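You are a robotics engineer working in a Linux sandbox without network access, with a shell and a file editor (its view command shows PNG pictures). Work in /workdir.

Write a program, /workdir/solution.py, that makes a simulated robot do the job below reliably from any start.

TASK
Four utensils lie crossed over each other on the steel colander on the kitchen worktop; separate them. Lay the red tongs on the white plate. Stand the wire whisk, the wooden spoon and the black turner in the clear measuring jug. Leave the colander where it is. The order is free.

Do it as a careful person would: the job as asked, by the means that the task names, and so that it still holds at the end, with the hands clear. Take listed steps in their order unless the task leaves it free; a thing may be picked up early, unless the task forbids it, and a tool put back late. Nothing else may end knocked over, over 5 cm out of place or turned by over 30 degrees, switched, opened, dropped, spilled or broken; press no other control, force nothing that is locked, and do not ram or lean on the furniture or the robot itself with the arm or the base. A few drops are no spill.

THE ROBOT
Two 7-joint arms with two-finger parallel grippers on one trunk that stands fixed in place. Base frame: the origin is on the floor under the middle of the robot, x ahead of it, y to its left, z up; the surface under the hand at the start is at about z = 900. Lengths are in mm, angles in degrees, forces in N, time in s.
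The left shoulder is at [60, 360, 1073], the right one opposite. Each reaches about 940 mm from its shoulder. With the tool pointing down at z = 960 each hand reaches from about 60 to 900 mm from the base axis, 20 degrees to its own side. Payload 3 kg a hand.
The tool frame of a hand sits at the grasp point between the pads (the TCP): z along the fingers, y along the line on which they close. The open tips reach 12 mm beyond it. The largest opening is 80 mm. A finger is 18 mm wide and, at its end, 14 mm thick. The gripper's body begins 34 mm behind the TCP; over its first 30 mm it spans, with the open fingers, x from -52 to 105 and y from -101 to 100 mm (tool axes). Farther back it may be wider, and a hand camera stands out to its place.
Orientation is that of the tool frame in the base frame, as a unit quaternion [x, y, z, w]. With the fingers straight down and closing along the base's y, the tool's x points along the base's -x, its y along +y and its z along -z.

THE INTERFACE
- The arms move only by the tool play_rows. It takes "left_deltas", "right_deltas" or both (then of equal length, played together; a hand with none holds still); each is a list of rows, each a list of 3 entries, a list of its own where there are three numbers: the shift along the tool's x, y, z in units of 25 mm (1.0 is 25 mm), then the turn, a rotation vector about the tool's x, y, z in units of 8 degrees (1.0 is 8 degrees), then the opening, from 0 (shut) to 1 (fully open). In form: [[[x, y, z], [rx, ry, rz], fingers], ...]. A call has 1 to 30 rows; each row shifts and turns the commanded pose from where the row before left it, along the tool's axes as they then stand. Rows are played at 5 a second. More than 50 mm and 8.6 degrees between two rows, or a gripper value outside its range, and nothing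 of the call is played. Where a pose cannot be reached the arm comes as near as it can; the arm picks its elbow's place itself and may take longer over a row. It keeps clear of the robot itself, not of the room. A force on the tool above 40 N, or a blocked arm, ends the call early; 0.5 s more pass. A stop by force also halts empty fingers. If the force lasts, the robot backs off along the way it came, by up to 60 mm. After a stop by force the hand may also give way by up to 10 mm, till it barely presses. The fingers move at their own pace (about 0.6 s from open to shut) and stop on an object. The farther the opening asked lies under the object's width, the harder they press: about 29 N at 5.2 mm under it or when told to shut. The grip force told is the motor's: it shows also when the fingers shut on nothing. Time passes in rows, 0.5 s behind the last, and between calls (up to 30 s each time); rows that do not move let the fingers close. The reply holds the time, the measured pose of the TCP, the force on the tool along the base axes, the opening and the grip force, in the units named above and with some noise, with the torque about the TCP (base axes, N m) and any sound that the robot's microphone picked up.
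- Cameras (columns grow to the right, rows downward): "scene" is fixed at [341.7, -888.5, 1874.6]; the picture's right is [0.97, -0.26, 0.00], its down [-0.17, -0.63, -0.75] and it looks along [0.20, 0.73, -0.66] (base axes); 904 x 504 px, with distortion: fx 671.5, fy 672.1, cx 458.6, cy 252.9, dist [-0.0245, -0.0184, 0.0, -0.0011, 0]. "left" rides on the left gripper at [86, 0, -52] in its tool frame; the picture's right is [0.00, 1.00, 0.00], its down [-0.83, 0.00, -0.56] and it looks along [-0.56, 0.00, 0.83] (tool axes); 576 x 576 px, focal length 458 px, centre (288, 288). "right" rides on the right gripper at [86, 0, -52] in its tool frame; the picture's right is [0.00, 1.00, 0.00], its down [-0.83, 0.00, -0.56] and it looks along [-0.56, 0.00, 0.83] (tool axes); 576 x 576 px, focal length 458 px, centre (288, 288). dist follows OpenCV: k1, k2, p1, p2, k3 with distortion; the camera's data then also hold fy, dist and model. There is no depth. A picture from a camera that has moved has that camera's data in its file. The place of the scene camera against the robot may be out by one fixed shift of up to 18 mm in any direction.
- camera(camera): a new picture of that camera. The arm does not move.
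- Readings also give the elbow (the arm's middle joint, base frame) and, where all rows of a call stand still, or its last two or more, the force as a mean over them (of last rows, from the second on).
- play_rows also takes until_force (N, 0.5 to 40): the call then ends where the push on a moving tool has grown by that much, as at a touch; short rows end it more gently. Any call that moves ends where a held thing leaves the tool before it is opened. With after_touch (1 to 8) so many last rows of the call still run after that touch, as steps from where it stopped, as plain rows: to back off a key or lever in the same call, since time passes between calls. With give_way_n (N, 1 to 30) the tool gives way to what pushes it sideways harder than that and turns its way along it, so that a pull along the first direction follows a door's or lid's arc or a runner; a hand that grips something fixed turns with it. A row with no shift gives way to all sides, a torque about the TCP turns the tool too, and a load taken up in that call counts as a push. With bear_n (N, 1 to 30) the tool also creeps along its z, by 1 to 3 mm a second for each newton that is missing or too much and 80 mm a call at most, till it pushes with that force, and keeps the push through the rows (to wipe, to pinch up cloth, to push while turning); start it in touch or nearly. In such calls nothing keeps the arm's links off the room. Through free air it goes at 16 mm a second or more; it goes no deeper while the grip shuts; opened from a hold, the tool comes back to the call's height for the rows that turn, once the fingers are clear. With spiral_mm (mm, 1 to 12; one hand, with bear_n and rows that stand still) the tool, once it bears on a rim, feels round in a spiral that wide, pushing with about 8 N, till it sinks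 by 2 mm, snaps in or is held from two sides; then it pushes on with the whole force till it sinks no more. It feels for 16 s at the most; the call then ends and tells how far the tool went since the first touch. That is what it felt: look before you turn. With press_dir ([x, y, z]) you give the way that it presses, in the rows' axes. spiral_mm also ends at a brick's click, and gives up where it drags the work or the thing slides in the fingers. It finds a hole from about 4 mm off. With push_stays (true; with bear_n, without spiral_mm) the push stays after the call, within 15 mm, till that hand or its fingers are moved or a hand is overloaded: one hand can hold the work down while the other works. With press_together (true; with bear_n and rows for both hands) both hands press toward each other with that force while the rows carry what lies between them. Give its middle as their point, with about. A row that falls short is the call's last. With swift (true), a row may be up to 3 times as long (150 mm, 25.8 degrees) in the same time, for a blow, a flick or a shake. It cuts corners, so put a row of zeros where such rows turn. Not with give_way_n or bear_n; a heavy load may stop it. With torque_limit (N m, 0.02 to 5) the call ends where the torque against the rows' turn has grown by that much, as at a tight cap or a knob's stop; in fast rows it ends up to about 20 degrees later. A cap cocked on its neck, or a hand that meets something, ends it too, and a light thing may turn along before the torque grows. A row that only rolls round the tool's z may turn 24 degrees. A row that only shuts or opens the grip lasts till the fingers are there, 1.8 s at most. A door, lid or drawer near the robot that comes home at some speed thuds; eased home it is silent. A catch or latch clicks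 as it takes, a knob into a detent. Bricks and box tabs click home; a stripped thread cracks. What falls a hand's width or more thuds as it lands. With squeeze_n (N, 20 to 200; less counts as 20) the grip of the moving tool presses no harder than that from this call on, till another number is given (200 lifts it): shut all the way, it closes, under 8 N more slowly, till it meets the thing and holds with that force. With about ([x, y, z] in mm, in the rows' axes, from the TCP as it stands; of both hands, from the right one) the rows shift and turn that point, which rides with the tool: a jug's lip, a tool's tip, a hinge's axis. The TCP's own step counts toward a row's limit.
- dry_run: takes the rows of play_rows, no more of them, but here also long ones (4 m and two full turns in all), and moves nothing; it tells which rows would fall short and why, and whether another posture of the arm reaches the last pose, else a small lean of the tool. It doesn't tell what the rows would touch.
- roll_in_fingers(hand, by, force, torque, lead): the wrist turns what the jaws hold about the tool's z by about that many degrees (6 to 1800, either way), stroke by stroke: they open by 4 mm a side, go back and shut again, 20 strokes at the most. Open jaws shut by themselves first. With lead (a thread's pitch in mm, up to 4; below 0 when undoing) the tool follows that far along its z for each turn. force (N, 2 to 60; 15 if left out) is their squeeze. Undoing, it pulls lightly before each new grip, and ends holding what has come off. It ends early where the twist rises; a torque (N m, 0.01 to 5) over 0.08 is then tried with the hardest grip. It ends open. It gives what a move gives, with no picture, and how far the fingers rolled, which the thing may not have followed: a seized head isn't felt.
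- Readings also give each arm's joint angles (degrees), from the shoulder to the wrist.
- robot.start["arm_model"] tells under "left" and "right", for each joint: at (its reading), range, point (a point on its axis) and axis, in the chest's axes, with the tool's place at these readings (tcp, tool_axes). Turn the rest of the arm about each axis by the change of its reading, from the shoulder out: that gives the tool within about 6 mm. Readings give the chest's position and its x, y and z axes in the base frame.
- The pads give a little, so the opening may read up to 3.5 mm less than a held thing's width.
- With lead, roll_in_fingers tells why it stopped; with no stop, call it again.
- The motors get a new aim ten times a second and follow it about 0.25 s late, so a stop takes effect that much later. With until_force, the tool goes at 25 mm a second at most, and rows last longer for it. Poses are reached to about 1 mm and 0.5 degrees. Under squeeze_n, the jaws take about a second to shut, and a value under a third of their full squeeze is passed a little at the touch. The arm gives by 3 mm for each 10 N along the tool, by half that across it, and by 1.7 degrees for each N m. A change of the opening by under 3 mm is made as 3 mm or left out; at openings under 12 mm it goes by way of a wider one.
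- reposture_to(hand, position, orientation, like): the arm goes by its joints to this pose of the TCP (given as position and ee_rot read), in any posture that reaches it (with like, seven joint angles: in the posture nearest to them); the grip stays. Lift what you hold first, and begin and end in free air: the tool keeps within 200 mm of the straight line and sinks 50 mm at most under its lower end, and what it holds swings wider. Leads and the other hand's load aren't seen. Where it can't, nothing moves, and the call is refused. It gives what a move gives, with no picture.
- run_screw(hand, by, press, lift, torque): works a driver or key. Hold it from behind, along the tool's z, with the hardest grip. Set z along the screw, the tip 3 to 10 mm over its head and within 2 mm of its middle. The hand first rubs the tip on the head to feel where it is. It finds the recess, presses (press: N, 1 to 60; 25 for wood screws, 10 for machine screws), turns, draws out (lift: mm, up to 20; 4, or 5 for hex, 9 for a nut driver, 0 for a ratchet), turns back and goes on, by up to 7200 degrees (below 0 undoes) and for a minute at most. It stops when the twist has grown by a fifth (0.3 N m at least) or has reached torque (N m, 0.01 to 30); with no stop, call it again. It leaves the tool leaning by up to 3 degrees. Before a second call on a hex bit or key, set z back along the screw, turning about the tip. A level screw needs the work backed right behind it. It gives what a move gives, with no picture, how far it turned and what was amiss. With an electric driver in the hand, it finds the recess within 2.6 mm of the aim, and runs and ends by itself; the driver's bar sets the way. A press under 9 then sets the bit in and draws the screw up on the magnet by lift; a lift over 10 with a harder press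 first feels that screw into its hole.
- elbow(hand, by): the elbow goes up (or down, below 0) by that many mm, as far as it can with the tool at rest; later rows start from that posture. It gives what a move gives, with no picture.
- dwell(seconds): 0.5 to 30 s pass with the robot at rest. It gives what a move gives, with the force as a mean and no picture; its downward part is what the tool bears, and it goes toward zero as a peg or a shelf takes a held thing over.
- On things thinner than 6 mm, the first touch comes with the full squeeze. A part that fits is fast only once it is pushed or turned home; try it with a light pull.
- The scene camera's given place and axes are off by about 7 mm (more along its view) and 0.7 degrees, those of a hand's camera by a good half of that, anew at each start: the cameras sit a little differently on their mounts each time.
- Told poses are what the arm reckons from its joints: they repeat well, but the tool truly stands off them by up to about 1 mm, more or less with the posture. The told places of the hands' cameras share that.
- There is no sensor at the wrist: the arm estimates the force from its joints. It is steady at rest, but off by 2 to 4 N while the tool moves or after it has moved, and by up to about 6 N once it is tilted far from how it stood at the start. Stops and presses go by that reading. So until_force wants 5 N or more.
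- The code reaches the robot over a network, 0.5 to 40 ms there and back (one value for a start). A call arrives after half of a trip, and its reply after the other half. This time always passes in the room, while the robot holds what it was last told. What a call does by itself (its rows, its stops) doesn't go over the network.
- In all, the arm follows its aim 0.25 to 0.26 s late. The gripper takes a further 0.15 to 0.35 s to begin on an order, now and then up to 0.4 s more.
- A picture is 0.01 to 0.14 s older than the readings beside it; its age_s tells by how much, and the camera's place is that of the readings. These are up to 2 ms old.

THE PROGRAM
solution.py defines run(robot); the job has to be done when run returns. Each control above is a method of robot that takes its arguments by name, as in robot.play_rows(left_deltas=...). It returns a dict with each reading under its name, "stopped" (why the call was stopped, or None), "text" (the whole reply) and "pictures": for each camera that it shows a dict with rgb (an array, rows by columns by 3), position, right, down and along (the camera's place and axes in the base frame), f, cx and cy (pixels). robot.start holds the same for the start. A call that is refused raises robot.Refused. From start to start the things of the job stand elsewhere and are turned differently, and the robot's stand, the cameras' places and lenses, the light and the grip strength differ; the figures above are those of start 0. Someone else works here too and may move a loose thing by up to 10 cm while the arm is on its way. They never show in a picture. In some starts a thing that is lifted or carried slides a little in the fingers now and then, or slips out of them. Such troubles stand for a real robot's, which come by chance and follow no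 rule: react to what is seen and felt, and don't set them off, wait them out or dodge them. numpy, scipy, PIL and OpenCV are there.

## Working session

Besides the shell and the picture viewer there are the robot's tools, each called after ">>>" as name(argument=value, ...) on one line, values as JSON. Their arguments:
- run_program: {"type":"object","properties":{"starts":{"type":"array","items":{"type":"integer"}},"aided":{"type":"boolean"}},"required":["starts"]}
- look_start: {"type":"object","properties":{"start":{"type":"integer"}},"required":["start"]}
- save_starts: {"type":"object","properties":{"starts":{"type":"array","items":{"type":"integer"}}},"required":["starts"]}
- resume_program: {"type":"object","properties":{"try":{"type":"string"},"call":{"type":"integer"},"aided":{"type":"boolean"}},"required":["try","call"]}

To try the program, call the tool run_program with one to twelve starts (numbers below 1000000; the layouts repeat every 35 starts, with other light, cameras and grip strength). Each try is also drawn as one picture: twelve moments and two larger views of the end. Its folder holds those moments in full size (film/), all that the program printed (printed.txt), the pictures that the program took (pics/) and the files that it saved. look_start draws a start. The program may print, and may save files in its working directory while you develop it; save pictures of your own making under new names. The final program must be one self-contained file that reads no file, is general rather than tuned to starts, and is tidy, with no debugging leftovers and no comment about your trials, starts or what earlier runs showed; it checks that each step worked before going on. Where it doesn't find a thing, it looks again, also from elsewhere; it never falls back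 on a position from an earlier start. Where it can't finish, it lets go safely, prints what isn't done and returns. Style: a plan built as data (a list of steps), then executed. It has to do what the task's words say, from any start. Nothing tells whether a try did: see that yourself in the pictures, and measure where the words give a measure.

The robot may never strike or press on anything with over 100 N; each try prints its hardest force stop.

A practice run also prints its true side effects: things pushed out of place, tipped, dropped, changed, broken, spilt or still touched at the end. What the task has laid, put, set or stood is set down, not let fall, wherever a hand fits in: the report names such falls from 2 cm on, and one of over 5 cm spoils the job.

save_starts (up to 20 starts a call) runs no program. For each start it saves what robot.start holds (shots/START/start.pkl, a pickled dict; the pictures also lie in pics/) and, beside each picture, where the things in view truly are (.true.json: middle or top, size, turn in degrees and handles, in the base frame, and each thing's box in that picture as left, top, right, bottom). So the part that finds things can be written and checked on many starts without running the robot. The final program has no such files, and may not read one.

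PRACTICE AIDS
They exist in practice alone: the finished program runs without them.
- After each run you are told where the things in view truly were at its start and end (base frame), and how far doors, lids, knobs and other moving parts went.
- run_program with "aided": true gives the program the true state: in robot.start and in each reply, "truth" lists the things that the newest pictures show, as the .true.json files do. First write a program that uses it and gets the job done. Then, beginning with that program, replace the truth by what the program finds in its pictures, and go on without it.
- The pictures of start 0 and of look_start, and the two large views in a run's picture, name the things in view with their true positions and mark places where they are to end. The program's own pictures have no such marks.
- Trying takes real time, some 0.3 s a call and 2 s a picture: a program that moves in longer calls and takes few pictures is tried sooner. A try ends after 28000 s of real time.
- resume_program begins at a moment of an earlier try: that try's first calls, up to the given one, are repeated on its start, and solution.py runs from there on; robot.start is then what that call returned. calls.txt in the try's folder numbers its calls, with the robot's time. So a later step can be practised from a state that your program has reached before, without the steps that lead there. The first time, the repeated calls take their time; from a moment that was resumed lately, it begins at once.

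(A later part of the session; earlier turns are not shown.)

```bash
cd /workdir && cat src/p4_plan.py
```

```text
# ---------------------------------------------------------------------------------- choosing grasps and places

APPROACH = 50.0             # straight run of the hand along its fingers, to and from a utensil
FINGER_PLAY = 24.0          # how much wider than the utensil the fingers open
LINK_MARGIN = 4.0
STANDING_GRIP = 185.0       # held at least this far from its handle's end, a utensil reaches the jug's floor
REGRASP_COST = 5.0
POOR_GRASP = 7.5            # a grasp that costs more is not one to count on
SKEW = 28.0                 # a thin shaft may be met askew by this angle; it turns square as the fingers shut
BEARING = 7.0               # raised by this much, a utensil bears the one that lies across it
LEAN_WAYS = np.arange(0, 360, 15.0)
DOWNWARD = np.diag([-1.0, 1.0, -1.0])


@dataclass
class Grasp:
    in_hand: np.ndarray     # the utensil's pose in the tool frame
    met: np.ndarray         # the same before the fingers shut
    skew: float
    width: float
    cost: float
    kind: tuple             # grasps of one kind allow much the same places

    @property
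    def opening(self):
        return min(4 * np.ceil((self.width + FINGER_PLAY + abs(self.skew) / 4) / 4), 80.0)

    @property
    def along(self):
        return inverse(self.in_hand)[0, 3]


@dataclass
class Visit:
    """A straight way in, a grasp or release at tool, and a straight way out."""
    hand: str
    grasp: Grasp
    at: np.ndarray          # the utensil's pose
    rise: np.ndarray        # the shift from there to where it is clear of things
    entry: np.ndarray       # joints at which the way in begins
    tool: np.ndarray
    leave: np.ndarray       # tool pose at which the way out ends
    exit: np.ndarray        # joints there
    cost: float


@dataclass
class Places:
    """Poses at which a utensil may be let go, their costs, and the shifts from which it is lowered onto them."""
    where: str
    centre: np.ndarray      # where that vessel stood when they were chosen
    poses: np.ndarray
    cost: np.ndarray
    rises: np.ndarray
    bars: tuple = ()        # the utensils that may well be out of reach once this one is there


@dataclass
class Route:
    pick: Visit
    place: Visit
    places: Places
    cost: float


def held_balls(name, in_hand):
    return placed(tongs_balls(8) if name == "tongs" else UTENSILS[name].balls, in_hand)


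def backed(tools, distance):
    return shifted(tools, -distance * tools[..., :3, 2])


def shortfall(gap, enough):
    """0 for a gap that is enough, rising to 1 for none."""
    return np.clip(1 - gap / enough, 0, None) ** 2


def cheapest(group, cost):
    """The index of the cheapest entry in each group."""
    order = np.lexsort((cost, group))
    return order[np.unique(group[order], return_index=True)[1]]


@cache
def grasps_of(name):
    """Every way to close the fingers across the utensil without the hand's body meeting it.

    Skew grasps are kept where they let the hand come more from the side, which adds to its reach.
    """
    utensil, found = UTENSILS[name], []
    for x, z, width in utensil.grips:
        flat = not utensil.is_round or (name == "spoon" and width > 20)
        rolls = np.arange(-50, 51, 10) if flat else np.arange(-80, 81, 10)
        face, pitch, roll, flip, shallow, skew = grid(
            utensil.faces, np.arange(-60, 61, 10), rolls, (0, 180), (0, 3, 5, 6.5, 8) if width < 35 else (0, 2.5),
            (0, -SKEW, SKEW) if width < 15 else (0,))
        rotation = turn("XY", face + roll, pitch) @ DOWNWARD @ turn("z", flip)
        in_hand = inverse(pose([x, 0, z] - shallow[:, None] * rotation[:, :, 2], rotation))
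        met = in_hand @ pose((x, 0, 0), turn("z", skew)) @ pose((-x, 0, 0))
        useful = (np.abs(met[:, 2, 1]) > np.abs(in_hand[:, 2, 1]) + 0.1) & (np.abs(roll) <= 40) & (shallow <= 5)
        body, kept = np.zeros(len(met)), useful | (skew == 0)
        balls = apply(np.array([in_hand[kept], met[kept]]), utensil.balls[:, :3])
        body[kept] = (ball_gap(balls, HAND_BALLS) - utensil.balls[:, 3]).min((0, 2))
        cost = (((x - utensil.balance) / 90) ** 2 + (pitch / 65) ** 2 + (shallow / 5) ** 2
                + (roll / (25 if flat else 60)) ** 2 + (skew / 17) ** 2 + shortfall(body, 10)
                + 2 * (flat and utensil.is_round))
        found += [Grasp(in_hand[i], met[i], skew[i], width, cost[i],
                        (x // 25, face[i], pitch[i], flip[i], skew[i], roll[i] // 20 * flat))
                  for i in np.flatnonzero(body > 1)]
    return found


def work_postures(arm, tools, entries, leaves, obstacles, carried):
    """Postures in which the arm can run entry - tool - leave: (index, entry joints, exit joints, cost)."""
    index, joints = arm.postures(tools, step=4.0, slack=6.0)
    gap = link_gap(arm, joints, obstacles, carried)
    slack, ends = arm.slack(joints), np.stack([joints, joints])
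    for side, targets in enumerate((entries, leaves)):
        for share in (0.5, 1.0):
            good = gap > LINK_MARGIN
            index, joints, gap, slack, ends = index[good], joints[good], gap[good], slack[good], ends[:, good]
            target = shifted(tools[index], share * (targets[index, :3, 3] - tools[index, :3, 3]))
            q, there = arm.follow(ends[side], target)
            smooth = there & (np.abs(q - ends[side]).max(1) < 32) & (q[:, 3] > 32) & (arm.slack(q) > 4)
            gap = np.where(smooth, np.minimum(gap, link_gap(arm, q, obstacles, carried)), 0)
            slack, ends[side] = np.minimum(slack, arm.slack(q)), q
    cost = 2 * shortfall(gap, 36) + 1.5 * shortfall(slack, 30) + 1.5 * shortfall(joints[:, 3] - 27, 30)
    cost += 0.7 * shortfall(np.abs(joints[:, 5]), 20) + shortfall(100 - np.abs(joints[:, 0]), 40)
    good = gap > LINK_MARGIN
    return index[good], ends[0, good], ends[1, good], cost[good]


def grasping_gap(tools, grasps, squeezes, obstacles):
    """The hand's least gap as it comes in and shuts.  The fingertips may all but touch the worktop."""
    obstacles = replace(obstacles, kitchen=shifted(obstacles.kitchen, -5 * UP))
    gap = np.where(apply(tools, finger_balls(40)[:, :3])[..., 2].min(1) < TOP + 2.5, 0.0, FAR)
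    sizes = np.array([(grasp.opening, 10 if squeezes else grasp.width - 4) for grasp in grasps]).reshape(-1, 2)
    for opening, shut in np.unique(sizes, axis=0):
        fingers = np.concatenate([finger_balls(width) for width in np.arange(shut, opening, 16)])
        stages = [(hand_balls(opening), distance) for distance in (0, 12, 25, APPROACH)] + [(fingers, 0)]
        for balls, distance in stages:
            some = np.flatnonzero((sizes == (opening, shut)).all(1) & (gap > 0))
            gap[some] = np.minimum(gap[some], obstacles.gap_at(backed(tools[some], distance), balls) - distance / 10)
    return gap


def pick_options(arm, name, at, obstacles, enough=40, least=0.0, shunned=()):
    """Visits that take the utensil, at least so far from its end; the best of each kind, cheapest first.

    shunned: distances from its end at which a grasp has failed.
    """
    grasps = [g for g in grasps_of(name) if g.kind[0] * 25 + 25 > least and g.along >= least - 6]
    tools = at @ inverse(np.array([g.met for g in grasps]))
    wrist = backed(tools, TOOL_LENGTH)[:, :3, 3]
    chosen = np.flatnonzero((tools[:, 2, 2] < -0.1) & (np.linalg.norm(wrist - arm.shoulder, axis=1) < 810)
                            & (obstacles.gap(backed(tools, TOOL_LENGTH + 38)[:, None, :3, 3], 52) > LINK_MARGIN))
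    askew = np.array([i for i in chosen if grasps[i].skew], int)
    squared = tools[askew] @ np.reshape([grasps[i].in_hand for i in askew], (-1, 4, 4))
    chosen = np.setdiff1d(chosen, askew[obstacles.gap_at(shifted(squared, BEARING * UP), UTENSILS[name].balls) < 0])
    gap = grasping_gap(tools[chosen], [grasps[i] for i in chosen], name == "tongs", obstacles)
    chosen, gap = chosen[gap > 2], gap[gap > 2]
    cost = np.array([grasps[i].cost + 2 * sum(abs(grasps[i].along - x) < 25 for x in shunned) for i in chosen])
    cost = cost + 5 * shortfall(gap, 10)
    inward = unit((arm.shoulder - at[:3, 3]) * [1, 1, 0])
    best, waiting = {}, list(np.argsort(cost))
    while waiting and len(best) < enough:
        batch, waiting = np.array(waiting[:120]), waiting[120:]
        some = tools[chosen[batch]]
        leaves = shifted(some, 42 * UP + 10 * inward)
        index, entry, out, strain = work_postures(arm, some, backed(some, APPROACH), leaves, obstacles, HAND_BALLS)
        for i in cheapest(index, strain):
            grasp, total = grasps[chosen[batch[index[i]]]], cost[batch[index[i]]] + strain[i]
            if grasp.kind not in best or total < best[grasp.kind].cost:
                best[grasp.kind] = Visit(arm.hand, grasp, at, 100 * UP, entry[i], some[index[i]],
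                                         leaves[index[i]], out[i], total)
        waiting = [i for i in waiting
                   if grasps[chosen[i]].kind not in best or cost[i] + 0.3 < best[grasps[chosen[i]].kind].cost]
    return sorted(best.values(), key=lambda v: v.cost)


def headroom(arm, joints, obstacles, carried):
    """The tool pose to which the hand can rise in a straight line, drawing in toward the shoulder if it must."""
    tool = arm.tool(joints)
    inward = unit((arm.shoulder - tool[:3, 3]) * [1, 1, 0])
    ways, joints = UP + np.outer((0, 0.3, 0.6, 1.0), inward), np.tile(joints, (4, 1))
    going = np.ones(4, bool)
    least = min(full_gap(arm, joints[:1], obstacles, carried)[0] - 2, 12)
    best = tool
    for height in range(10, 81, 10):
        targets = shifted(np.tile(tool, (4, 1, 1)), height * ways)
        joints, there = arm.follow(joints, targets)
        going &= there & (joints[:, 3] > 32) & (arm.slack(joints) > 4)
        going &= full_gap(arm, joints, obstacles, carried) > least
        if going.any():
            best = targets[going.argmax()]
    return best


def resting(name, poses, height):
    """The poses, raised or lowered till the utensil's lowest point is at that height."""
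    balls = UTENSILS[name].balls
    lowest = poses[..., 2, 3] + (poses[..., 2, :3] @ balls[:, :3].T - balls[:, 3]).min(-1)
    return shifted(poses, (height - lowest)[..., None] * UP)


@cache
def leaning_poses(name):
    """Poses in a jug at the origin: the handle's end on the floor, the shaft just short of the rim."""
    balls = UTENSILS[name].balls
    spin, lane, lean, foot = grid(np.arange(0, 360, 30), np.arange(-33, 34, 11),
                                  np.arange(3, 37), np.arange(-42, 39, 2))
    keep = (np.hypot(foot + np.tan(np.radians(lean)) * (JUG_RIM - JUG_FLOOR), lane) - JUG_MOUTH + 18) ** 2 < 18 ** 2
    spin, lane, lean, foot = (a[keep & (np.hypot(foot, lane) < JUG_FOOT - 5)] for a in (spin, lane, lean, foot))
    poses = resting(name, pose(np.stack([foot, lane, 0 * foot], -1), turn("YX", lean - 90, spin)), JUG_FLOOR + 2)
    gaps = vessel_gap(apply(poses, balls[:, :3]), (0, 0), JUG_WALL[1:]) - balls[:, 3]
    good = np.flatnonzero(gaps.min(1) > 2.5)
    rim_gap = gaps[:, balls[:, 0] > 100].min(1)
    cost = ((35 - lean) / 14) ** 2 + (rim_gap / 12) ** 2 + 0.5 * shortfall(gaps.min(1), 7)
    best = good[cheapest((spin * 1000 + lane * 10 + np.digitize(foot, (-14, 2, 16, 28)))[good], cost[good])]
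    return poses[best], cost[best]


def settled(name, jug, ways):
    """How a utensil comes to rest in the jug when it leans these ways."""
    return resting(name, pose(jug[:3, 3] - 40 * heading(ways), turn("ZY", ways, 34 - 90)), JUG_FLOOR)


def lean_way(jug, poses):
    """The bearing at which leaning utensils cross the jug's rim."""
    at_rim = poses[..., :3, 3] + poses[..., :3, 0] * ((JUG_RIM - poses[..., 2, 3]) / poses[..., 2, 0])[..., None]
    return np.degrees(np.arctan2(at_rim[..., 1] - jug[1, 3], at_rim[..., 0] - jug[0, 3]))


def clear_places(where, name, poses, ways, layout, room):
    """Keep the places onto which the utensil can be lowered without meeting other things, by the best of the ways.

    ways: for each way down, its rises and its costs.
    """
    obstacles, costs = surroundings(layout, (name, where)), []
    for rises, cost in ways:
        gap = np.full(len(poses), FAR)
        for share in np.linspace(0, 1, 9):
            some = gap > room / 16
            raised = shifted(poses, share * rises)[some]
            gap[some] = np.minimum(gap[some], obstacles.gap_at(raised, UTENSILS[name].balls))
        costs.append(np.where(gap > room / 16, cost + 3 * shortfall(gap, room), np.inf))
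    cost, rises = np.min(costs, 0), np.choose(np.argmin(costs, 0)[:, None], [rises for rises, _ in ways])
    good = np.isfinite(cost)
    return Places(where, layout.things[where][:3, 3], poses[good], cost[good], rises[good])


def jug_places(name, layout, hindrance):
    """hindrance: what leaning each of the LEAN_WAYS costs the work still to come."""
    jug, (poses, cost) = layout.things["jug"], leaning_poses(name)
    bearings = pose(jug[:3, 3], turn("z", LEAN_WAYS))
    poses, cost = (bearings[:, None] @ poses).reshape(-1, 4, 4), np.tile(cost, len(bearings))
    cost = cost + np.interp(lean_way(jug, poses), LEAN_WAYS, hindrance, period=360)
    foot, lean = (poses[:, :3, 3] - jug[:3, 3]) * [1, 1, 0], unit(poses[:, :3, 0] * [1, 1, 0])
    inward = np.maximum(-dot(foot, lean), 0)[:, None] * lean        # brings the foot through the mouth clear of the rim
    ways = [((JUG_RIM - JUG_FLOOR + 20) * UP + share * inward,
             cost + 2 * shortfall(JUG_MOUTH - 10 - np.linalg.norm(foot + 0.85 * share * inward, axis=1), 30))
            for share in (0.25, 0.75)]
    return clear_places("jug", name, poses, ways, layout, 14)


def plate_places(layout):
    """The tongs lying across the plate, their middle over its middle."""
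    way, along, across, roll = grid(np.arange(0, 360, 10), (-18, 0, 18), (-18, 0, 18), (-14, 0, 14))
    poses = (pose(layout.things["plate"][:3, 3] + (PLATE_RIM + 16) * UP, turn("z", way))
             @ pose(np.stack([along - UTENSILS["tongs"].length / 2, across, 0 * way], -1), turn("x", roll)))
    cost = (along ** 2 + across ** 2) / 600 + (roll / 11) ** 2
    return clear_places("plate", "tongs", poses, [(70 * UP, cost)], layout, 20)


def spare_places(name, layout, arms):
    """Free spots to lay a utensil down for a new grasp, best with its head toward a shoulder at a handy distance."""
    utensil = UTENSILS[name]
    spins = np.arange(-90, 91, 30) if name == "whisk" else np.arange(-40, 41, 20)
    x, y, way, face, spin, drop = grid(np.arange(-500, -99, 50), np.arange(-1000, -99, 50), np.arange(0, 360, 20),
                                       utensil.faces, spins, (4, 11))
    middles = pose(np.stack([x, y, 0 * x], -1), turn("ZYX", way, -utensil.slope, face + spin))
    local = middles @ pose((-utensil.length / 2, 0, 0))
    ends = apply(local, np.array([(0, 0, 0), (utensil.length, 0, 0)]))
    on_hob = (ends[..., 1] < WORKTOP[1] - 30).all(1) & (ends[..., 1] > -1070).all(1)
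    good = (ends[..., 0] > WORKTOP[0] + 50).all(1) & (on_hob | (ends[..., 1] > WORKTOP[1] + 30).all(1))
    poses = resting(name, layout.kitchen @ local[good], TOP + drop[good])
    neck = apply(poses, np.array([(200.0, 0, 0)]))[:, 0]
    reach = [(neck - arm.shoulder) * [1, 1, 0] for arm in arms]
    cost = np.min([((np.linalg.norm(r, axis=1) - 620) / 130) ** 2 + (angle_between(-r, poses[:, :3, 0]) / 50) ** 2
                   for r in reach], 0) + (0.5 * on_hob + (spin / 35) ** 2 * (name != "whisk") + drop / 20)[good]
    obstacles = surroundings(layout, (name,))
    for height in (110, 240):       # room for the hand and the wrist that will take it again
        cost += 6 * shortfall(obstacles.gap((neck + height * (UP + poses[:, :3, 0] / 2))[:, None], 45), 60)
    poses, cost = poses[cost < 8], cost[cost < 8]
    over_plate = np.array([(*layout.things["plate"][:2, 3], TOP + 55, PLATE_RADIUS - 10)])
    good = surroundings(layout, (name,), [over_plate]).gap_at(shifted(poses, 45 * UP), utensil.balls) > 30
    return Places("spare spot", None, poses[good], cost[good], np.tile(70 * UP, (good.sum(), 1)))


def crossing(name, top, layout):
    """The point at which the utensil top lies on this one."""
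    points = placed(UTENSILS[top].balls, layout.things[top])[:, :3]
    return points[ball_gap(points, placed(UTENSILS[name].balls, layout.things[name])).argmin()]


def remoteness(points, arms):
    """How far the points are from the nearer shoulder."""
    return np.min([np.linalg.norm(points - arm.shoulder, axis=-1) for arm in arms.values()], 0)


def rim_places(name, top, layout, arms):
    """Poses to which a utensil can be slid so that it brings the top nearer, and still bridges the colander."""
    utensil, centre, load = UTENSILS[name], layout.things["colander"][:3, 3], crossing(name, top, layout)
    shifts = np.column_stack(grid(np.arange(-70, 71, 5), np.arange(-70, 71, 5), [0]))
    points = [*on_axis(layout.things[name], 16, utensil.length - 16, utensil.balance - 25, utensil.balance + 25), load]
    outside = np.linalg.norm((points + shifts[:, None] - centre)[..., :2], axis=-1) > RIM_RADIUS
    gain = remoteness(load, arms) - remoteness(load + shifts, arms)
    good = (outside == (True, True, False, False, False)).all(1) & (gain > 12)
    obstacles = surroundings(layout, (name, top, "colander"))
    for share in (0.5, 1.0):
        good &= obstacles.gap_at(shifted(layout.things[name], share * shifts + BEARING * UP), utensil.balls) > 0
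    cost = np.linalg.norm(shifts, axis=1) / 15 + (gain[good].max(initial=0) - gain) / 4
    return Places("colander", centre, shifted(layout.things[name], shifts[good]), cost[good], -shifts[good])


def place_options(arm, name, grasp, places, obstacles, start, most=40):
    """Visits that set the held utensil down, cheapest first, counting the way from the joints start."""
    tools = places.poses @ inverse(grasp.in_hand)
    outward = unit((tools[:, :3, 3] - arm.shoulder) * [1, 1, 0])
    wrist = backed(tools, TOOL_LENGTH)[:, :3, 3]
    swing = np.arccos(np.clip(((arm.tool(start)[:3, :3] * tools[:, :3, :3]).sum((1, 2)) - 1) / 2, -1, 1))
    chosen = np.flatnonzero((tools[:, 2, 2] < 0.2) & (dot(tools[:, :3, 2], outward) > -0.6)
                            & (np.linalg.norm(wrist - arm.shoulder, axis=1) < 810))
    chosen = chosen[obstacles.gap(wrist[chosen, None], 55) > LINK_MARGIN]
    chosen = chosen[np.argsort((places.cost + 0.4 * swing)[chosen])[:900]]
    balls, gap = hand_balls(grasp.opening), np.full(len(chosen), FAR)
    spare = 0 if places.where == "spare spot" else 3
    for back, up in ((0, 0), (0.5, 0), (1, 0), (0, 0.2), (0, 0.4), (0, 0.7), (0, 1)):
        moved = shifted(backed(tools[chosen], back * APPROACH), up * places.rises[chosen])
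        gap = np.minimum(gap, obstacles.gap_at(moved, balls) - 4 * (back + up > 0))
        chosen, gap = chosen[gap > spare], gap[gap > spare]
    cost = places.cost[chosen] + (2.5 * shortfall(gap, 22) if spare else shortfall(gap, 6))
    order = np.argsort(cost + 0.4 * swing[chosen])
    load, visits = np.concatenate([HAND_BALLS, held_balls(name, grasp.in_hand)]), []
    for first in range(0, len(order), most):
        batch = order[first:first + most]
        if visits and cost[batch].min() + 1.5 > min(v.cost for v in visits):
            break
        some, poses, rises = (each[chosen[batch]] for each in (tools, places.poses, places.rises))
        leaves = backed(some, APPROACH)
        index, entry, out, strain = work_postures(arm, some, shifted(some, rises), leaves, obstacles, load)
        total = cost[batch][index] + strain + joint_distance(entry, start) / 80
        visits += [Visit(arm.hand, grasp, poses[k], rises[k], entry[i], some[k], leaves[k], out[i], total[i])
                   for i in cheapest(index, total) for k in [index[i]]]
    return sorted(visits, key=lambda v: v.cost)


def later_costs(name, layout, arms, later):
    """For each later utensil in reach, the cost of taking it while this one leans each of the LEAN_WAYS in the jug.

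    It may come to rest there steeper than foreseen.
    """
    standing = apply(settled(name, layout.things["jug"], LEAN_WAYS), UTENSILS[name].balls[:, :3])
    radii = UTENSILS[name].balls @ (0.07, 0, 0, 1)
    options, obstacles = defaultdict(list), surroundings(layout, (name, *later))
    for other, arm in product(later, arms.values()):
        for least, extra in ((STANDING_GRIP, 0), (0, REGRASP_COST / 2)):
            for visit in pick_options(arm, other, layout.things[other], obstacles, 15, least):
                links, tools = arm.balls(np.array([visit.entry, visit.exit]))
                body = [np.column_stack([part, LINK_RADII + LINK_SPARE]) for part in links]
                body += [placed(hand_balls(50), tool) for tool in (*tools, visit.tool)]
                gap = (ball_gap(standing, np.concatenate(body)) - radii).min(1)
                options[other].append(visit.cost + extra + 8 * shortfall(np.maximum(gap, -10), 45))
    return {other: np.min(costs, 0) for other, costs in options.items()}


def pairings(arms, name, picks, places, obstacles, budget=14):
    """Routes from the most promising picks to the places, cheapest first."""
    found = []
    for count, pick in enumerate(sorted(picks, key=lambda v: v.cost)):
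        if count >= (budget if found else 4 * budget) or (found and pick.cost + 1 > min(r.cost for r in found)):
            break
        found += [Route(pick, place, places, pick.cost + place.cost)
                  for place in place_options(arms[pick.hand], name, pick.grasp, places, obstacles, pick.exit)[:2]]
    return sorted(found, key=lambda route: route.cost)


def goal_places(name, layout, arms, later):
    """The places at the utensil's goal.  In the jug it is to lean clear of the later work, give or take a little."""
    if name == "tongs":
        return plate_places(layout)
    outward = (layout.things["jug"][:3, 3] - (arms["left"].shoulder + arms["right"].shoulder) / 2) * [1, 1, 0]
    toward_robot = np.maximum(angle_between(heading(LEAN_WAYS), outward) - 60, 0)
    hindrance = any(other != "tongs" for other in later) * (toward_robot / 60) ** 2
    costs = later_costs(name, layout, arms, later)
    for cost in costs.values():
        mean = np.mean([np.roll(cost, step) for step in range(-2, 3)], 0)
        hindrance += mean - mean.min()
    bars = tuple(other for other, cost in costs.items() if np.median(cost) > max(POOR_GRASP, cost.min() + 2))
    return replace(jug_places(name, layout, hindrance), bars=bars)


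def transfers(arms, name, layout, goal, detour, shunned):
    """Routes that take the utensil to its goal, or at the extra cost detour to a spare spot, cheapest first."""
    obstacles, at = surroundings(layout, (name,)), layout.things[name]
    least = STANDING_GRIP if goal.where == "jug" else 0.0
    picks = [v for arm in arms.values() for v in pick_options(arm, name, at, obstacles, 40, least, shunned)]
    found = pairings(arms, name, picks, goal, obstacles)
    if not found or found[0].cost > detour + 2:
        spots = spare_places(name, layout, arms.values())
        picks = [v for arm in arms.values() for v in pick_options(arm, name, at, obstacles, 15, 0, shunned)]
        found += [replace(route, cost=route.cost + detour)
                  for route in pairings(arms, name, picks, spots, obstacles, 6)]
    return sorted(found, key=lambda route: route.cost)


def slides(arms, name, top, layout):
    """Routes that slide a utensil over the colander's rim with the top on it, cheapest first."""
    picks = [v for arm in arms.values()
             for v in pick_options(arm, name, layout.things[name], surroundings(layout, (name,)))]
    return pairings(arms, name, picks, rim_places(name, top, layout, arms), surroundings(layout, (name, top)))


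# ---------------------------------------------------------------------------------- choosing where to look from

def hidden(eyes, points, balls, kitchen):
    """Which points (n, 3) the balls and the furniture hide from each eye (m, 3): (m, n)."""
    sight = points - eyes[:, None]
    to_ball = balls[:, :3] - eyes[:, None]
    length = np.linalg.norm(sight, axis=-1)[..., None]
    along = sight @ np.swapaxes(to_ball, 1, 2) / length
    behind = (dot(to_ball, to_ball)[:, None] - along ** 2 < balls[:, 3] ** 2) & (along > 0) & (along < length - 8)
    return behind.any(-1) | (free_sight(kitchen, eyes[:, None], sight) < 1)


def look_postures(arm, mount, points, blockers, liking, obstacles, start):
    """Postures in which the hand's camera shows the points, best first.  liking(sights) is the cost of a direction."""
    middle = (points.min(0) + points.max(0)) / 2
    way, height, distance = grid(np.arange(0, 360, 15), np.arange(20, 81, 12), np.arange(280, 701, 60))
    facing = turn("ZY", way, 90 + height)
    eyes = middle - distance[:, None] * facing[:, :, 2]
    unseen = in_batches(lambda some: hidden(some, points, blockers, obstacles.kitchen), eyes, 100)
    cost = distance / 130 + liking(facing[:, :, 2]) + 10 * unseen.mean(1)
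    near = (np.linalg.norm(eyes - arm.shoulder, axis=1) < 850) & (obstacles.gap(eyes[:, None], 25) > 40)
    index, roll = grid(np.flatnonzero(near), np.arange(0, 360, 20))
    cameras = pose(eyes[index], facing[index] @ turn("z", roll) @ turn("x", -4))
    seen = apply(inverse(cameras), points)
    right, down = np.abs(seen[..., 0] / seen[..., 2]), seen[..., 1] / seen[..., 2]
    cut_off = (np.maximum(right, np.abs(down)) > 0.58) | ((right > 0.35) & (down > 0.27))      # or behind a finger
    cost, tools = cost[index] + 14 * cut_off.mean(1), cameras @ inverse(mount)
    order, found = np.argsort(cost), []
    for first in range(0, len(order), 300):
        batch = order[first:first + 300]
        if found and cost[batch[0]] + 0.6 > min(found)[0]:
            break
        batch = batch[obstacles.gap_at(tools[batch], HAND_BALLS) > 35]
        index, joints = arm.postures(tools[batch], step=15.0, slack=10.0)
        gap = full_gap(arm, joints, obstacles, hand_balls(80))
        total = cost[batch][index] + joint_distance(joints, start) / 90 + 4 * shortfall(gap, FAR) + 99 * (gap < 25)
        found += [(total[i], tuple(joints[i])) for i in cheapest(index, total) if gap[i] >= 25]
    return [np.array(joints) for _, joints in sorted(found)]
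```

```bash
cd /workdir && cat src/p8_job.py
```

```text
# ---------------------------------------------------------------------------------- the job

GOALS = {"tongs": "plate", "whisk": "jug", "spoon": "jug", "turner": "jug"}
TOUCH = 10.0                # force at which a move near things is given up
SLIGHT = 14.0               # a change that moves the hand up to this far is made up for without planning anew
RINGS = {"colander": [(165, 1035)], "plate": [(145, 925)], "jug": [(55, 900), (95, 1045), (120, 1150)]}
SEARCH_SPOTS = [(-440, -450), (-440, -150), (-150, -150), (-150, -450), (-420, -800), (-170, -800)]     # kitchen frame


def slope_liking(best):
    """The cost of looking down at another slope than the best."""
    return lambda sights: ((np.degrees(np.arcsin(-sights[:, 2])) - best) / 25) ** 2


def rings(centre, sizes):
    """Points on level circles (radius, height) round a centre."""
    return centre + np.concatenate([radius * heading(np.arange(0, 360, 45.0)) + height * UP
                                    for radius, height in sizes])


def stray(tool, planned):
    """The farthest that any part of the hand stands from where it was to be."""
    balls = hand_balls(40)[:, :3]
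    return np.linalg.norm(apply(tool, balls) - apply(planned, balls), axis=1).max()


class Job:
    """The actions that a plan is made of.  Each raises Trouble if it did not work."""

    def __init__(self, robot):
        self.rig = Rig(robot)
        self.layout = Layout()
        self.eyes = Eyes(self.rig, self.layout)
        self.rng = np.random.default_rng(0)
        self.route = None           # how the present utensil is to be moved
        self.visit = None           # the part of that route which is under way
        self.held = None            # the utensil's name, while it is in a hand
        self.in_hand = None         # its pose in the tool frame, as last seen
        self.way_back = None        # a hand that is in among the things, and the pose to which it can draw back
        self.in_doubt = True        # whether everything has to be looked at before work goes on
        self.failures = Counter()
        self.detours = Counter()    # how often each utensil was laid down for a new grasp
        self.too_far = set()        # the utensils that are hard to reach as things lie now
        self.bars = {}              # for a utensil that has to wait, those that it would bar from inside the jug
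        self.slid = set()           # those that have been tried for bringing another nearer
        self.bad_grasps = defaultdict(list)         # where along each utensil a grasp has failed

    # ------------------------------------------------------------------ moving

    def holds(self, hand):
        return self.held is not None and hand == self.route.pick.hand

    def load(self, hand):
        """Balls round the hand and what it holds, in the tool frame."""
        if self.holds(hand):
            return np.concatenate([hand_balls(self.route.pick.grasp.width), held_balls(self.held, self.in_hand)])
        return hand_balls(self.rig.asked[hand])

    def swing(self):
        """How far the held utensil has turned in the fingers."""
        return angle_between(self.in_hand[:3, 0], self.route.pick.grasp.in_hand[:3, 0])

    def body(self, hand):
        return np.concatenate([self.rig.body(hand), placed(self.load(hand), self.rig.tool(hand)) + [0, 0, 0, 10]])

    def path(self, hand, goal, others=()):
        obstacles = surroundings(self.layout, extra=others)
        held = (self.held, self.in_hand, self.swing() > 15) if self.holds(hand) else None
        return safe_path(self.rig.arms[hand], self.rig.joints(hand), goal, obstacles, self.load(hand), self.rng, held)

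    def travel(self, hand, goals):
        """Go to the first of these postures to which there is a way; gives whether there was one."""
        for berth in (0, 30, 60):
            others = [self.body(OTHER[hand]) + [0, 0, 0, berth]]
            path = next(filter(None, (self.path(hand, goal, others) for goal in goals[:4])), None)
            if path is None:
                break
            try:
                self.check_move(hand, self.rig.swing(hand, path, 35 - berth / 3))
                return True
            except (Astray, self.rig.robot.Refused):
                continue
        return False

    def enter(self, name, visit):
        """Post the idle hand and go to where the visit begins.  If that hand bars the way, it stands aside first."""
        hand, self.visit = visit.hand, visit
        self.post_observer(name)
        if not self.travel(hand, [visit.entry]):
            path = self.path(hand, visit.entry)
            if path is None:
                raise Trouble(f"no way for the {hand} arm")
            self.post_observer(name, np.concatenate([joint_line(a, b)[::15] for a, b in zip(path, path[1:])]))
            self.check_move(hand, self.rig.swing(hand, path, 25))
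            self.post_observer(name)
        self.way_back = hand, self.rig.tool(hand)

    def glide(self, hand, target, **options):
        self.check_move(hand, self.rig.glide(hand, target, **options))

    def check_move(self, hand, stopped):
        if self.holds(hand) and self.rig.width(hand) < 3:
            name, self.held = self.held, None
            self.way_back = self.way_back and (hand, backed(self.rig.tool(hand), APPROACH))
            raise Trouble(f"the {name} slipped out of the fingers")
        if stopped:
            raise Trouble(f"the {hand} arm was stopped: {stopped}")

    def release(self, at):
        """Open as wide as there is room for and draw back, leaving the utensil to come to rest at this pose."""
        hand, opening = self.route.pick.hand, self.route.pick.grasp.opening
        way_out, obstacles = backed(self.rig.tool(hand), np.linspace([0], [APPROACH], 4)), surroundings(self.layout)
        while opening < 80 and obstacles.gap_at(way_out, finger_balls(opening + 4)).min() > 5:
            opening += 4
        self.eyes.set_down.add(self.held)
        self.layout.things[self.held], self.held, self.way_back = at, None, None
        self.rig.fingers(hand, opening)
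        self.glide(hand, way_out[-1], speed=40)

    # ------------------------------------------------------------------ looking

    def place_of(self, name):
        if name not in self.layout.things:
            raise Trouble(f"the {name} is not in sight")
        return self.layout.things[name]

    def look(self, *needed):
        """Follow all things in new pictures.  Those needed must not have gone from where they were."""
        done = [name for name in GOALS if self.is_done(name)]
        self.eyes.renew_views()
        if self.held:
            self.see_in_hand()
        self.eyes.follow_all()
        self.in_doubt |= not all(map(self.is_done, done))
        for name in self.eyes.missed.intersection(needed):
            raise Trouble(f"the {name} is no longer where it was")

    def see_in_hand(self):
        """Find how the held utensil lies in the fingers, from two sides if one leaves a doubt or it has swung far."""
        hand, old = self.route.pick.hand, self.in_hand
        self.in_hand, sure = self.eyes.find_in_hand(hand, self.held, old)
        if not sure or self.swing() > 30:
            self.post_observer(self.held, [self.rig.joints(hand)], elsewhere=True)
            self.eyes.add_views([OTHER[hand]])
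            self.in_hand, _ = self.eyes.find_in_hand(hand, self.held, old)

    def outline(self, vessel):
        """Points that span a vessel and what lies on it or stands in it."""
        return rings(self.place_of(vessel)[:3, 3], RINGS[vessel])

    def nearer_hand(self, points):
        free = [hand for hand in HANDS if not self.holds(hand)]
        return min(free, key=lambda hand: np.linalg.norm(self.rig.arms[hand].shoulder - points.mean(0)))

    def watch(self, hand, points, liking, keep_out=()):
        """Bring the hand's camera to where it shows the points, clear of keep_out; gives whether it got there."""
        if self.rig.asked[hand] < 80 and surroundings(self.layout).gap_at(self.rig.tool(hand), finger_balls(80)) > 8:
            self.rig.fingers(hand, 80)
        others = [self.body(OTHER[hand]), *keep_out]
        blockers = np.concatenate(keep_out or others) - [0, 0, 0, 25]
        if "colander" in self.layout.things:
            blockers = np.concatenate([blockers, placed(COLANDER_BULK, self.layout.things["colander"])])
        obstacles = surroundings(self.layout, extra=[balls + [0, 0, 0, 25] for balls in others])
        return self.travel(hand, look_postures(self.rig.arms[hand], self.rig.mounts[hand], points, blockers, liking,
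                                               obstacles, self.rig.joints(hand)))

    def second_opinion(self, hand, points):
        """Look at the points from another side than the other hand does."""
        other = unit(points.mean(0) - self.rig.camera(OTHER[hand])[:3, 3])
        from_above = slope_liking(55)
        self.watch(hand, points, lambda sights: from_above(sights) + 4 * shortfall(angle_between(sights, other), 70))

    def post_observer(self, name, way=(), elsewhere=False):
        """Let the idle hand watch the present visit from the side, clear of it and of the other arm's postures way."""
        visit, idle, length = self.visit, OTHER[self.visit.hand], UTENSILS[name].length
        raised = self.rig.tool(visit.hand) @ self.in_hand if elsewhere else shifted(visit.at, visit.rise)
        points = np.concatenate([on_axis(visit.at, 0, 70, 140), on_axis(raised, 0, 40, 80, 140, length)])
        keep_out = [self.rig.body(visit.hand, joints) for joints in (visit.entry, visit.exit, *way)]
        keep_out.append(placed(UTENSILS[name].balls, raised) * [1, 1, 1, 0] + [0, 0, 0, 25])
        present = unit(points.mean(0) - self.rig.camera(idle)[:3, 3])

        def liking(sights):
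            return (slope_liking(48)(sights) + 3 * shortfall(np.abs(sights @ visit.tool[:3, 1]), 0.7)
                    + 12 * elsewhere * shortfall(angle_between(sights, present), 55))

        self.watch(idle, points, liking, keep_out)
        body = self.rig.body(idle, spare=0)
        if (ball_gap(body[:, :3], np.concatenate(keep_out)) < body[:, 3]).any():
            raise Trouble(f"the {idle} arm cannot make way")

    def look_around(self, names):
        """Look from elsewhere for as long as any of these things is missing."""
        for spot in apply(self.layout.kitchen, np.column_stack([SEARCH_SPOTS, np.zeros(len(SEARCH_SPOTS))])):
            missing = [name for name in names if name not in self.layout.things]
            if not missing:
                return
            points = rings(spot, [(170, TOP)])
            hand = self.nearer_hand(points)
            self.watch(hand, points, slope_liking(65))
            self.eyes.add_views([hand, "scene"])
            self.eyes.update(missing)

    def find_kitchen(self):
        """Find the worktop; if need be, the hands turn where they are to show more."""
        starts = {hand: self.rig.tool(hand) for hand in HANDS}
        for twist in (0, 30, -30):
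            if twist:
                for hand in HANDS:
                    self.glide(hand, starts[hand] @ pose(rotation=turn("z", twist)), until_force=TOUCH)
                self.eyes.add_views()
            if self.eyes.find_kitchen():
                return
        raise Trouble("the worktop is not in sight")

    # ------------------------------------------------------------------ actions

    def back_off(self):
        """Draw a hand that is in among the things back the way it came."""
        if self.way_back:
            (hand, tool), self.way_back = self.way_back, None
            if not self.held:
                self.rig.fingers(hand, self.route.pick.grasp.opening)
            self.glide(hand, tool, until_force=2 * TOUCH)

    def find_vessels(self):
        self.eyes.renew_views()
        if self.layout.kitchen is None:
            self.find_kitchen()
        self.eyes.update(VESSELS)
        self.look_around(VESSELS)

    def survey(self):
        """Find everything from close by."""
        jug, colander = self.outline("jug"), self.outline("colander")
        hand = self.nearer_hand(jug)
        if any(goal == "jug" and self.is_done(name) for name, goal in GOALS.items()):
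            self.watch(hand, jug, slope_liking(55))
            self.second_opinion(OTHER[hand], jug)
            self.eyes.add_views([OTHER[hand]])
        else:
            self.watch(hand, jug[:16], slope_liking(70))
        self.watch(OTHER[hand], colander, slope_liking(55))
        self.eyes.add_views(HANDS)
        self.second_opinion(hand, colander)
        self.eyes.add_views([hand])
        self.eyes.update()
        self.eyes.adjust()
        self.look_around([name for name in LOOKING_ORDER if not self.failures[name] > 2])
        self.in_doubt = False

    def goal_places(self, name):
        for vessel in VESSELS:
            self.place_of(vessel)
        later = [other for other in self.left_to_do() if other != name and other in self.layout.things]
        return goal_places(name, self.layout, self.rig.arms, later)

    def detour_cost(self, name, goal):
        """The extra cost of laying the utensil on a spare spot; below nothing if it has to wait, or would not go in."""
        detours = self.detours[name]
        if (self.must_wait(name) and not detours) or (self.held and self.failures[name] > 1 + 2 * detours):
            return -FAR
        return goal.cost.min(initial=FAR) + REGRASP_COST * ((1.5 if self.held else 1) + 2 * detours)

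    def choose_route(self, name):
        """Choose a grasp and a place: at the goal if a grasp serves for that, else on a spare spot.

        A grasp from the side could push the utensil off what it lies on, and is left as the last resort.
        """
        self.place_of(name)
        goal = self.goal_places(name)
        if goal.bars and name not in self.bars:
            self.bars[name] = goal.bars
            raise Change(f"in the jug, the {name} would bar the way to the {goal.bars[0]}")
        routes = transfers(self.rig.arms, name, self.layout, goal, self.detour_cost(name, goal), self.bad_grasps[name])
        if (not routes or angle_between(routes[0].pick.tool[:3, 2], -UP) > 60) and name not in self.too_far:
            self.too_far.add(name)
            raise Change(f"it is hard to reach the {name}")
        if not routes:
            raise Trouble(f"no hand can take the {name} now")
        self.route = routes[0]

    def choose_slide(self, name):
        """Choose a grasp and a shift by which this utensil brings what lies on it nearer."""
        self.too_far.clear()
        self.slid.add(name)
        routes = slides(self.rig.arms, name, self.lying_on(name)[0], self.layout)
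        if not routes:
            raise Change(f"the {name} cannot bring anything nearer")
        self.route = routes[0]

    def grasp_for(self, places):
        """The grasp to reckon with.  A utensil that hangs down in the fingers swings back as it is laid flat."""
        grasp, along = self.route.pick.grasp, inverse(self.in_hand)[0, 3]
        slide = on_axis(self.in_hand, along)[0] - on_axis(grasp.in_hand, along)[0]
        return replace(grasp, in_hand=self.in_hand if places.where == "jug" else shifted(grasp.in_hand, slide))

    def choose_place(self, name):
        """Choose anew where to set the held utensil down: at its goal if the grasp allows, else on a spare spot."""
        hand, goal, routes = self.route.pick.hand, self.goal_places(name), []
        spots = spare_places(name, self.layout, self.rig.arms.values())
        for places, extra in ((goal, 0), (spots, self.detour_cost(name, goal))):
            grasp = self.grasp_for(places)
            places.rises += apart(name, grasp.in_hand, self.in_hand) * UP
            routes += [Route(self.route.pick, visit, places, visit.cost + extra) for visit in place_options(
                self.rig.arms[hand], name, grasp, places, surroundings(self.layout), self.rig.joints(hand))]
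        if not routes:
            raise Trouble(f"no place for the {name} as it is held")
        self.route = min(routes, key=lambda route: route.cost)

    def approach(self, name):
        """Bring the open hand before the utensil, and correct the grasp by what is seen from there."""
        pick = self.route.pick
        self.rig.fingers(pick.hand, pick.grasp.opening)
        self.enter(name, pick)
        self.look(name, *VESSELS)
        at = realigned(pick.at, self.place_of(name))
        tool = at @ inverse(pick.grasp.met)
        room = grasping_gap(tool[None], [pick.grasp], name == "tongs", surroundings(self.layout, (name,)))[0]
        if stray(tool, pick.tool) > SLIGHT or room < -1:
            self.way_back = None
            raise Change(f"the {name} does not lie as it seemed to")
        self.route.pick = replace(pick, at=at, tool=tool, leave=shifted(tool, (pick.leave - pick.tool)[:3, 3]))

    def grip(self, name):
        pick, hand = self.route.pick, self.route.pick.hand
        self.bad_grasps[name].append(pick.grasp.along)
        self.glide(hand, backed(pick.tool, APPROACH - 12))
        self.glide(hand, pick.tool, until_force=TOUCH)
        self.rig.fingers(hand, 0)
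        if self.rig.width(hand) < 3:
            raise Trouble(f"the fingers shut on nothing at the {name}")
        self.held, self.in_hand = name, pick.grasp.in_hand
        del self.layout.things[name]
        self.too_far.clear()

    def slide(self, name):
        """Slide the gripped utensil over the rim, raised just enough to bear what lies on it, and let go."""
        pick, shift = self.route.pick, -self.route.place.rise
        for offset in (BEARING * UP, shift + BEARING * UP):
            if self.rig.glide(pick.hand, shifted(pick.tool, offset), speed=20, until_force=TOUCH):
                break
        moved = (self.rig.tool(pick.hand) - pick.tool)[:3, 3] * [1, 1, 0]
        self.rig.glide(pick.hand, shifted(pick.tool, moved), speed=20, until_force=TOUCH)
        self.release(shifted(pick.at, moved))
        self.bad_grasps[name].pop()
        self.look()

    def lift(self, name):
        """Lift the gripped utensil, the higher for as long as it sinks in the fingers."""
        hand = self.route.pick.hand
        self.glide(hand, self.route.pick.leave, speed=40)
        self.way_back = None
        for _ in range(3):
            obstacles, before = surroundings(self.layout, extra=[self.body(OTHER[hand])]), self.in_hand
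            self.glide(hand, headroom(self.rig.arms[hand], self.rig.joints(hand), obstacles, self.load(hand)))
            self.look()
            if angle_between(self.in_hand[:3, 0], before[:3, 0]) < 6:
                break
        self.bad_grasps[name].pop()

    def drift(self):
        """How far the vessel for which the route is bound has moved since the route was chosen."""
        places = self.route.places
        return self.place_of(places.where)[:3, 3] - places.centre if places.where in VESSELS else np.zeros(3)

    def aim(self, name):
        """The tool pose at which to let go, or None if the utensil or its goal is too far from what was planned."""
        place, places = self.route.place, self.route.places
        at, in_hand = shifted(place.at, self.drift()), self.grasp_for(places).in_hand
        way_down = shifted(at, np.outer(np.linspace(0.2, 1, 5), place.rise))
        room = surroundings(self.layout, (places.where,)).gap_at(way_down, UTENSILS[name].balls).min()
        tool, sag = at @ inverse(in_hand), apart(name, in_hand, self.in_hand)
        return tool if stray(tool, place.tool) <= SLIGHT and room > -3 and sag < place.rise[2] - 45 else None

    def line_up(self, name):
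        """Bring the held utensil part of the way down onto its place; gives the tool pose at which to let go."""
        hand = self.route.pick.hand
        for _ in range(6):
            if self.aim(name) is None:
                self.back_off()
                self.choose_place(name)
            self.enter(name, self.route.place)
            where, rise = self.route.places.where, self.route.place.rise
            self.look(where)
            if (tool := self.aim(name)) is None:
                continue
            self.way_back = hand, shifted(tool, rise)
            self.glide(hand, shifted(tool, rise))
            self.glide(hand, shifted(tool, 0.6 * rise), until_force=TOUCH)
            self.look(where)
            if (tool := self.aim(name)) is not None:
                return tool
        raise Trouble(f"the {name} could not be lined up")

    def put(self, name):
        """Set the held utensil down; in the jug it is let go only once it is seen to reach down into it."""
        tool = self.line_up(name)
        hand, places = self.route.pick.hand, self.route.places
        self.glide(hand, shifted(tool, 0.5 * self.route.place.rise), until_force=TOUCH)
        stopped = self.rig.glide(hand, tool, until_force=TOUCH)
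        self.check_move(hand, stopped if stray(self.rig.tool(hand), tool) > SLIGHT else None)
        at = shifted(self.route.place.at, self.drift())
        if places.where == "jug":
            self.look()
            at = self.rig.tool(hand) @ self.in_hand
            if not self.is_at_goal(name, at):
                raise Trouble(f"the {name} did not go down into the jug")
            at = settled(name, self.place_of("jug"), lean_way(self.place_of("jug"), at))
        self.release(at)
        self.detours[name] += places.where not in VESSELS
        self.look()

    def inspect(self, name):
        """Look from close by at the utensil that was set down, and see whether it is at its goal."""
        place, where = self.route.place, self.route.places.where
        points = self.outline(where) if where in VESSELS else on_axis(place.at, -40, UTENSILS[name].length + 40)
        self.second_opinion(place.hand, points)
        self.look(*GOALS)
        if name not in self.eyes.seen or (where in VESSELS and not self.is_done(name)):
            raise Trouble(f"the {name} is not seen at the {where}")
        if where not in VESSELS:
            raise Change(f"the {name} was laid down for a new grasp")

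    def let_go(self):
        """If nothing better can be done with a held utensil: lower it till it touches something, and open."""
        if self.held:
            hand = self.route.pick.hand
            tool = self.rig.tool(hand)
            self.rig.glide(hand, shifted(tool, (TOP - tool[2, 3]) * UP), until_force=TOUCH)
            self.release(self.rig.tool(hand) @ self.in_hand)

    def withdraw(self):
        """Take any hand that is still close to something away from it."""
        for hand in HANDS if "colander" in self.layout.things else ():
            if full_gap(self.rig.arms[hand], self.rig.joints(hand), surroundings(self.layout), self.load(hand)) < 20:
                self.watch(hand, self.outline("colander"), slope_liking(60))

    # ------------------------------------------------------------------ the state of the job

    def is_at_goal(self, name, at):
        end, middle = on_axis(at, 0, UTENSILS[name].length / 2) - self.place_of(GOALS[name])[:3, 3]
        if GOALS[name] == "plate":
            return np.hypot(*middle[:2]) < 0.55 * PLATE_RADIUS and middle[2] < PLATE_RIM + 35
        return np.hypot(*end[:2]) < JUG_MOUTH and end[2] < JUG_FLOOR + 45 and angle_between(at[:3, 0], UP) < 45

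    def is_done(self, name):
        things = self.layout.things
        return name in things and GOALS[name] in things and self.is_at_goal(name, things[name])

    def left_to_do(self):
        return [name for name in GOALS if not self.is_done(name)]

    def must_wait(self, name):
        return not all(map(self.is_done, self.bars.get(name, ())))

    def is_parked(self, name):
        return self.must_wait(name) and self.detours[name] > 0

    def lies_under(self, name, other):
        """Whether lifting the one utensil would lift the other."""
        things = self.layout.things
        if name == other or name not in things or other not in things:
            return False
        own, others = (placed(UTENSILS[n].balls, things[n]) for n in (name, other))
        above, below = ((ball_gap(own[:, :3] + height * UP, others) - own[:, 3]).min() for height in (18, -18))
        return above < min(0, below)

    def lying_on(self, name):
        return [other for other in self.left_to_do() if self.lies_under(name, other)]

    def bearer_of(self, name):
        """The utensil under this one that is best slid to bring it nearer, if there is any.  It must bear no other."""
        under = [other for other in self.left_to_do() if other not in self.slid and self.lying_on(other) == [name]]
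        return min(under, default=None, key=lambda other: remoteness(crossing(other, name, self.layout), self.rig.arms))


# ---------------------------------------------------------------------------------- the plan

ROUNDS = 40                 # how often a plan may be made
PATIENCE = 6                # how often one utensil, or the survey, may fail


@dataclass
class Step:
    action: str             # a method of Job
    name: str = None        # the utensil that it deals with


FRESH_START = [Step("back_off"), Step("find_vessels")]
ENDING = [Step("back_off"), Step("let_go"), Step("withdraw")]


def build_plan(job):
    """The steps still to do.  Utensils on top come first; those that gave trouble or would be in the way wait.

    If only one that is hard to reach is free, it is first brought nearer on the utensil under it.
    """
    if job.held:
        steps = FRESH_START + [Step(action, job.held) for action in ("choose_place", "put", "inspect")]
        return steps if job.failures[job.held] + job.failures[None] <= PATIENCE else ENDING
    if job.in_doubt:
        return FRESH_START + [Step("survey")] if job.failures[None] < PATIENCE else []
    given_up = [name for name in job.left_to_do() if job.failures[name] >= PATIENCE]
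    waiting = [name for name in job.left_to_do()
               if not any(name == other or job.lies_under(name, other) for other in given_up)]
    plan = []
    while waiting:
        covered = [name for name in waiting if any(job.lies_under(name, other) for other in waiting)]
        name = min(waiting, key=lambda n: (n in covered, job.is_parked(n), n in job.too_far, job.must_wait(n),
                                           job.failures[n]))
        waiting.remove(name)
        if not plan and name in job.too_far and (bearer := job.bearer_of(name)):
            plan += [Step(action, bearer) for action in ("choose_slide", "approach", "grip", "slide")]
            plan += FRESH_START + [Step("survey")]
        plan += [Step(action, name) for action in ("choose_route", "approach", "grip", "lift", "put", "inspect")]
    return plan


def execute(job, plan):
    """Do the steps in order, till one does not work."""
    for step in plan:
        try:
            getattr(job, step.action)(*filter(None, [step.name]))
        except Change as change:
            print(f"Planning anew: {change}.")
            return
        except (Trouble, job.rig.robot.Refused) as trouble:
            print(f"Trouble in {step.action}: {trouble}.")
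            job.failures[step.name] += 1
            job.in_doubt = True
            return


def run(robot):
    job = Job(robot)
    for _ in range(ROUNDS):
        plan = build_plan(job)
        if not plan:
            break
        execute(job, plan)
    for step in ENDING:
        execute(job, [step])
    left = [f"{name} to the {GOALS[name]}" for name in job.left_to_do()]
    print("Not done: " + ", ".join(left) if left else "All four utensils are in place.")
```

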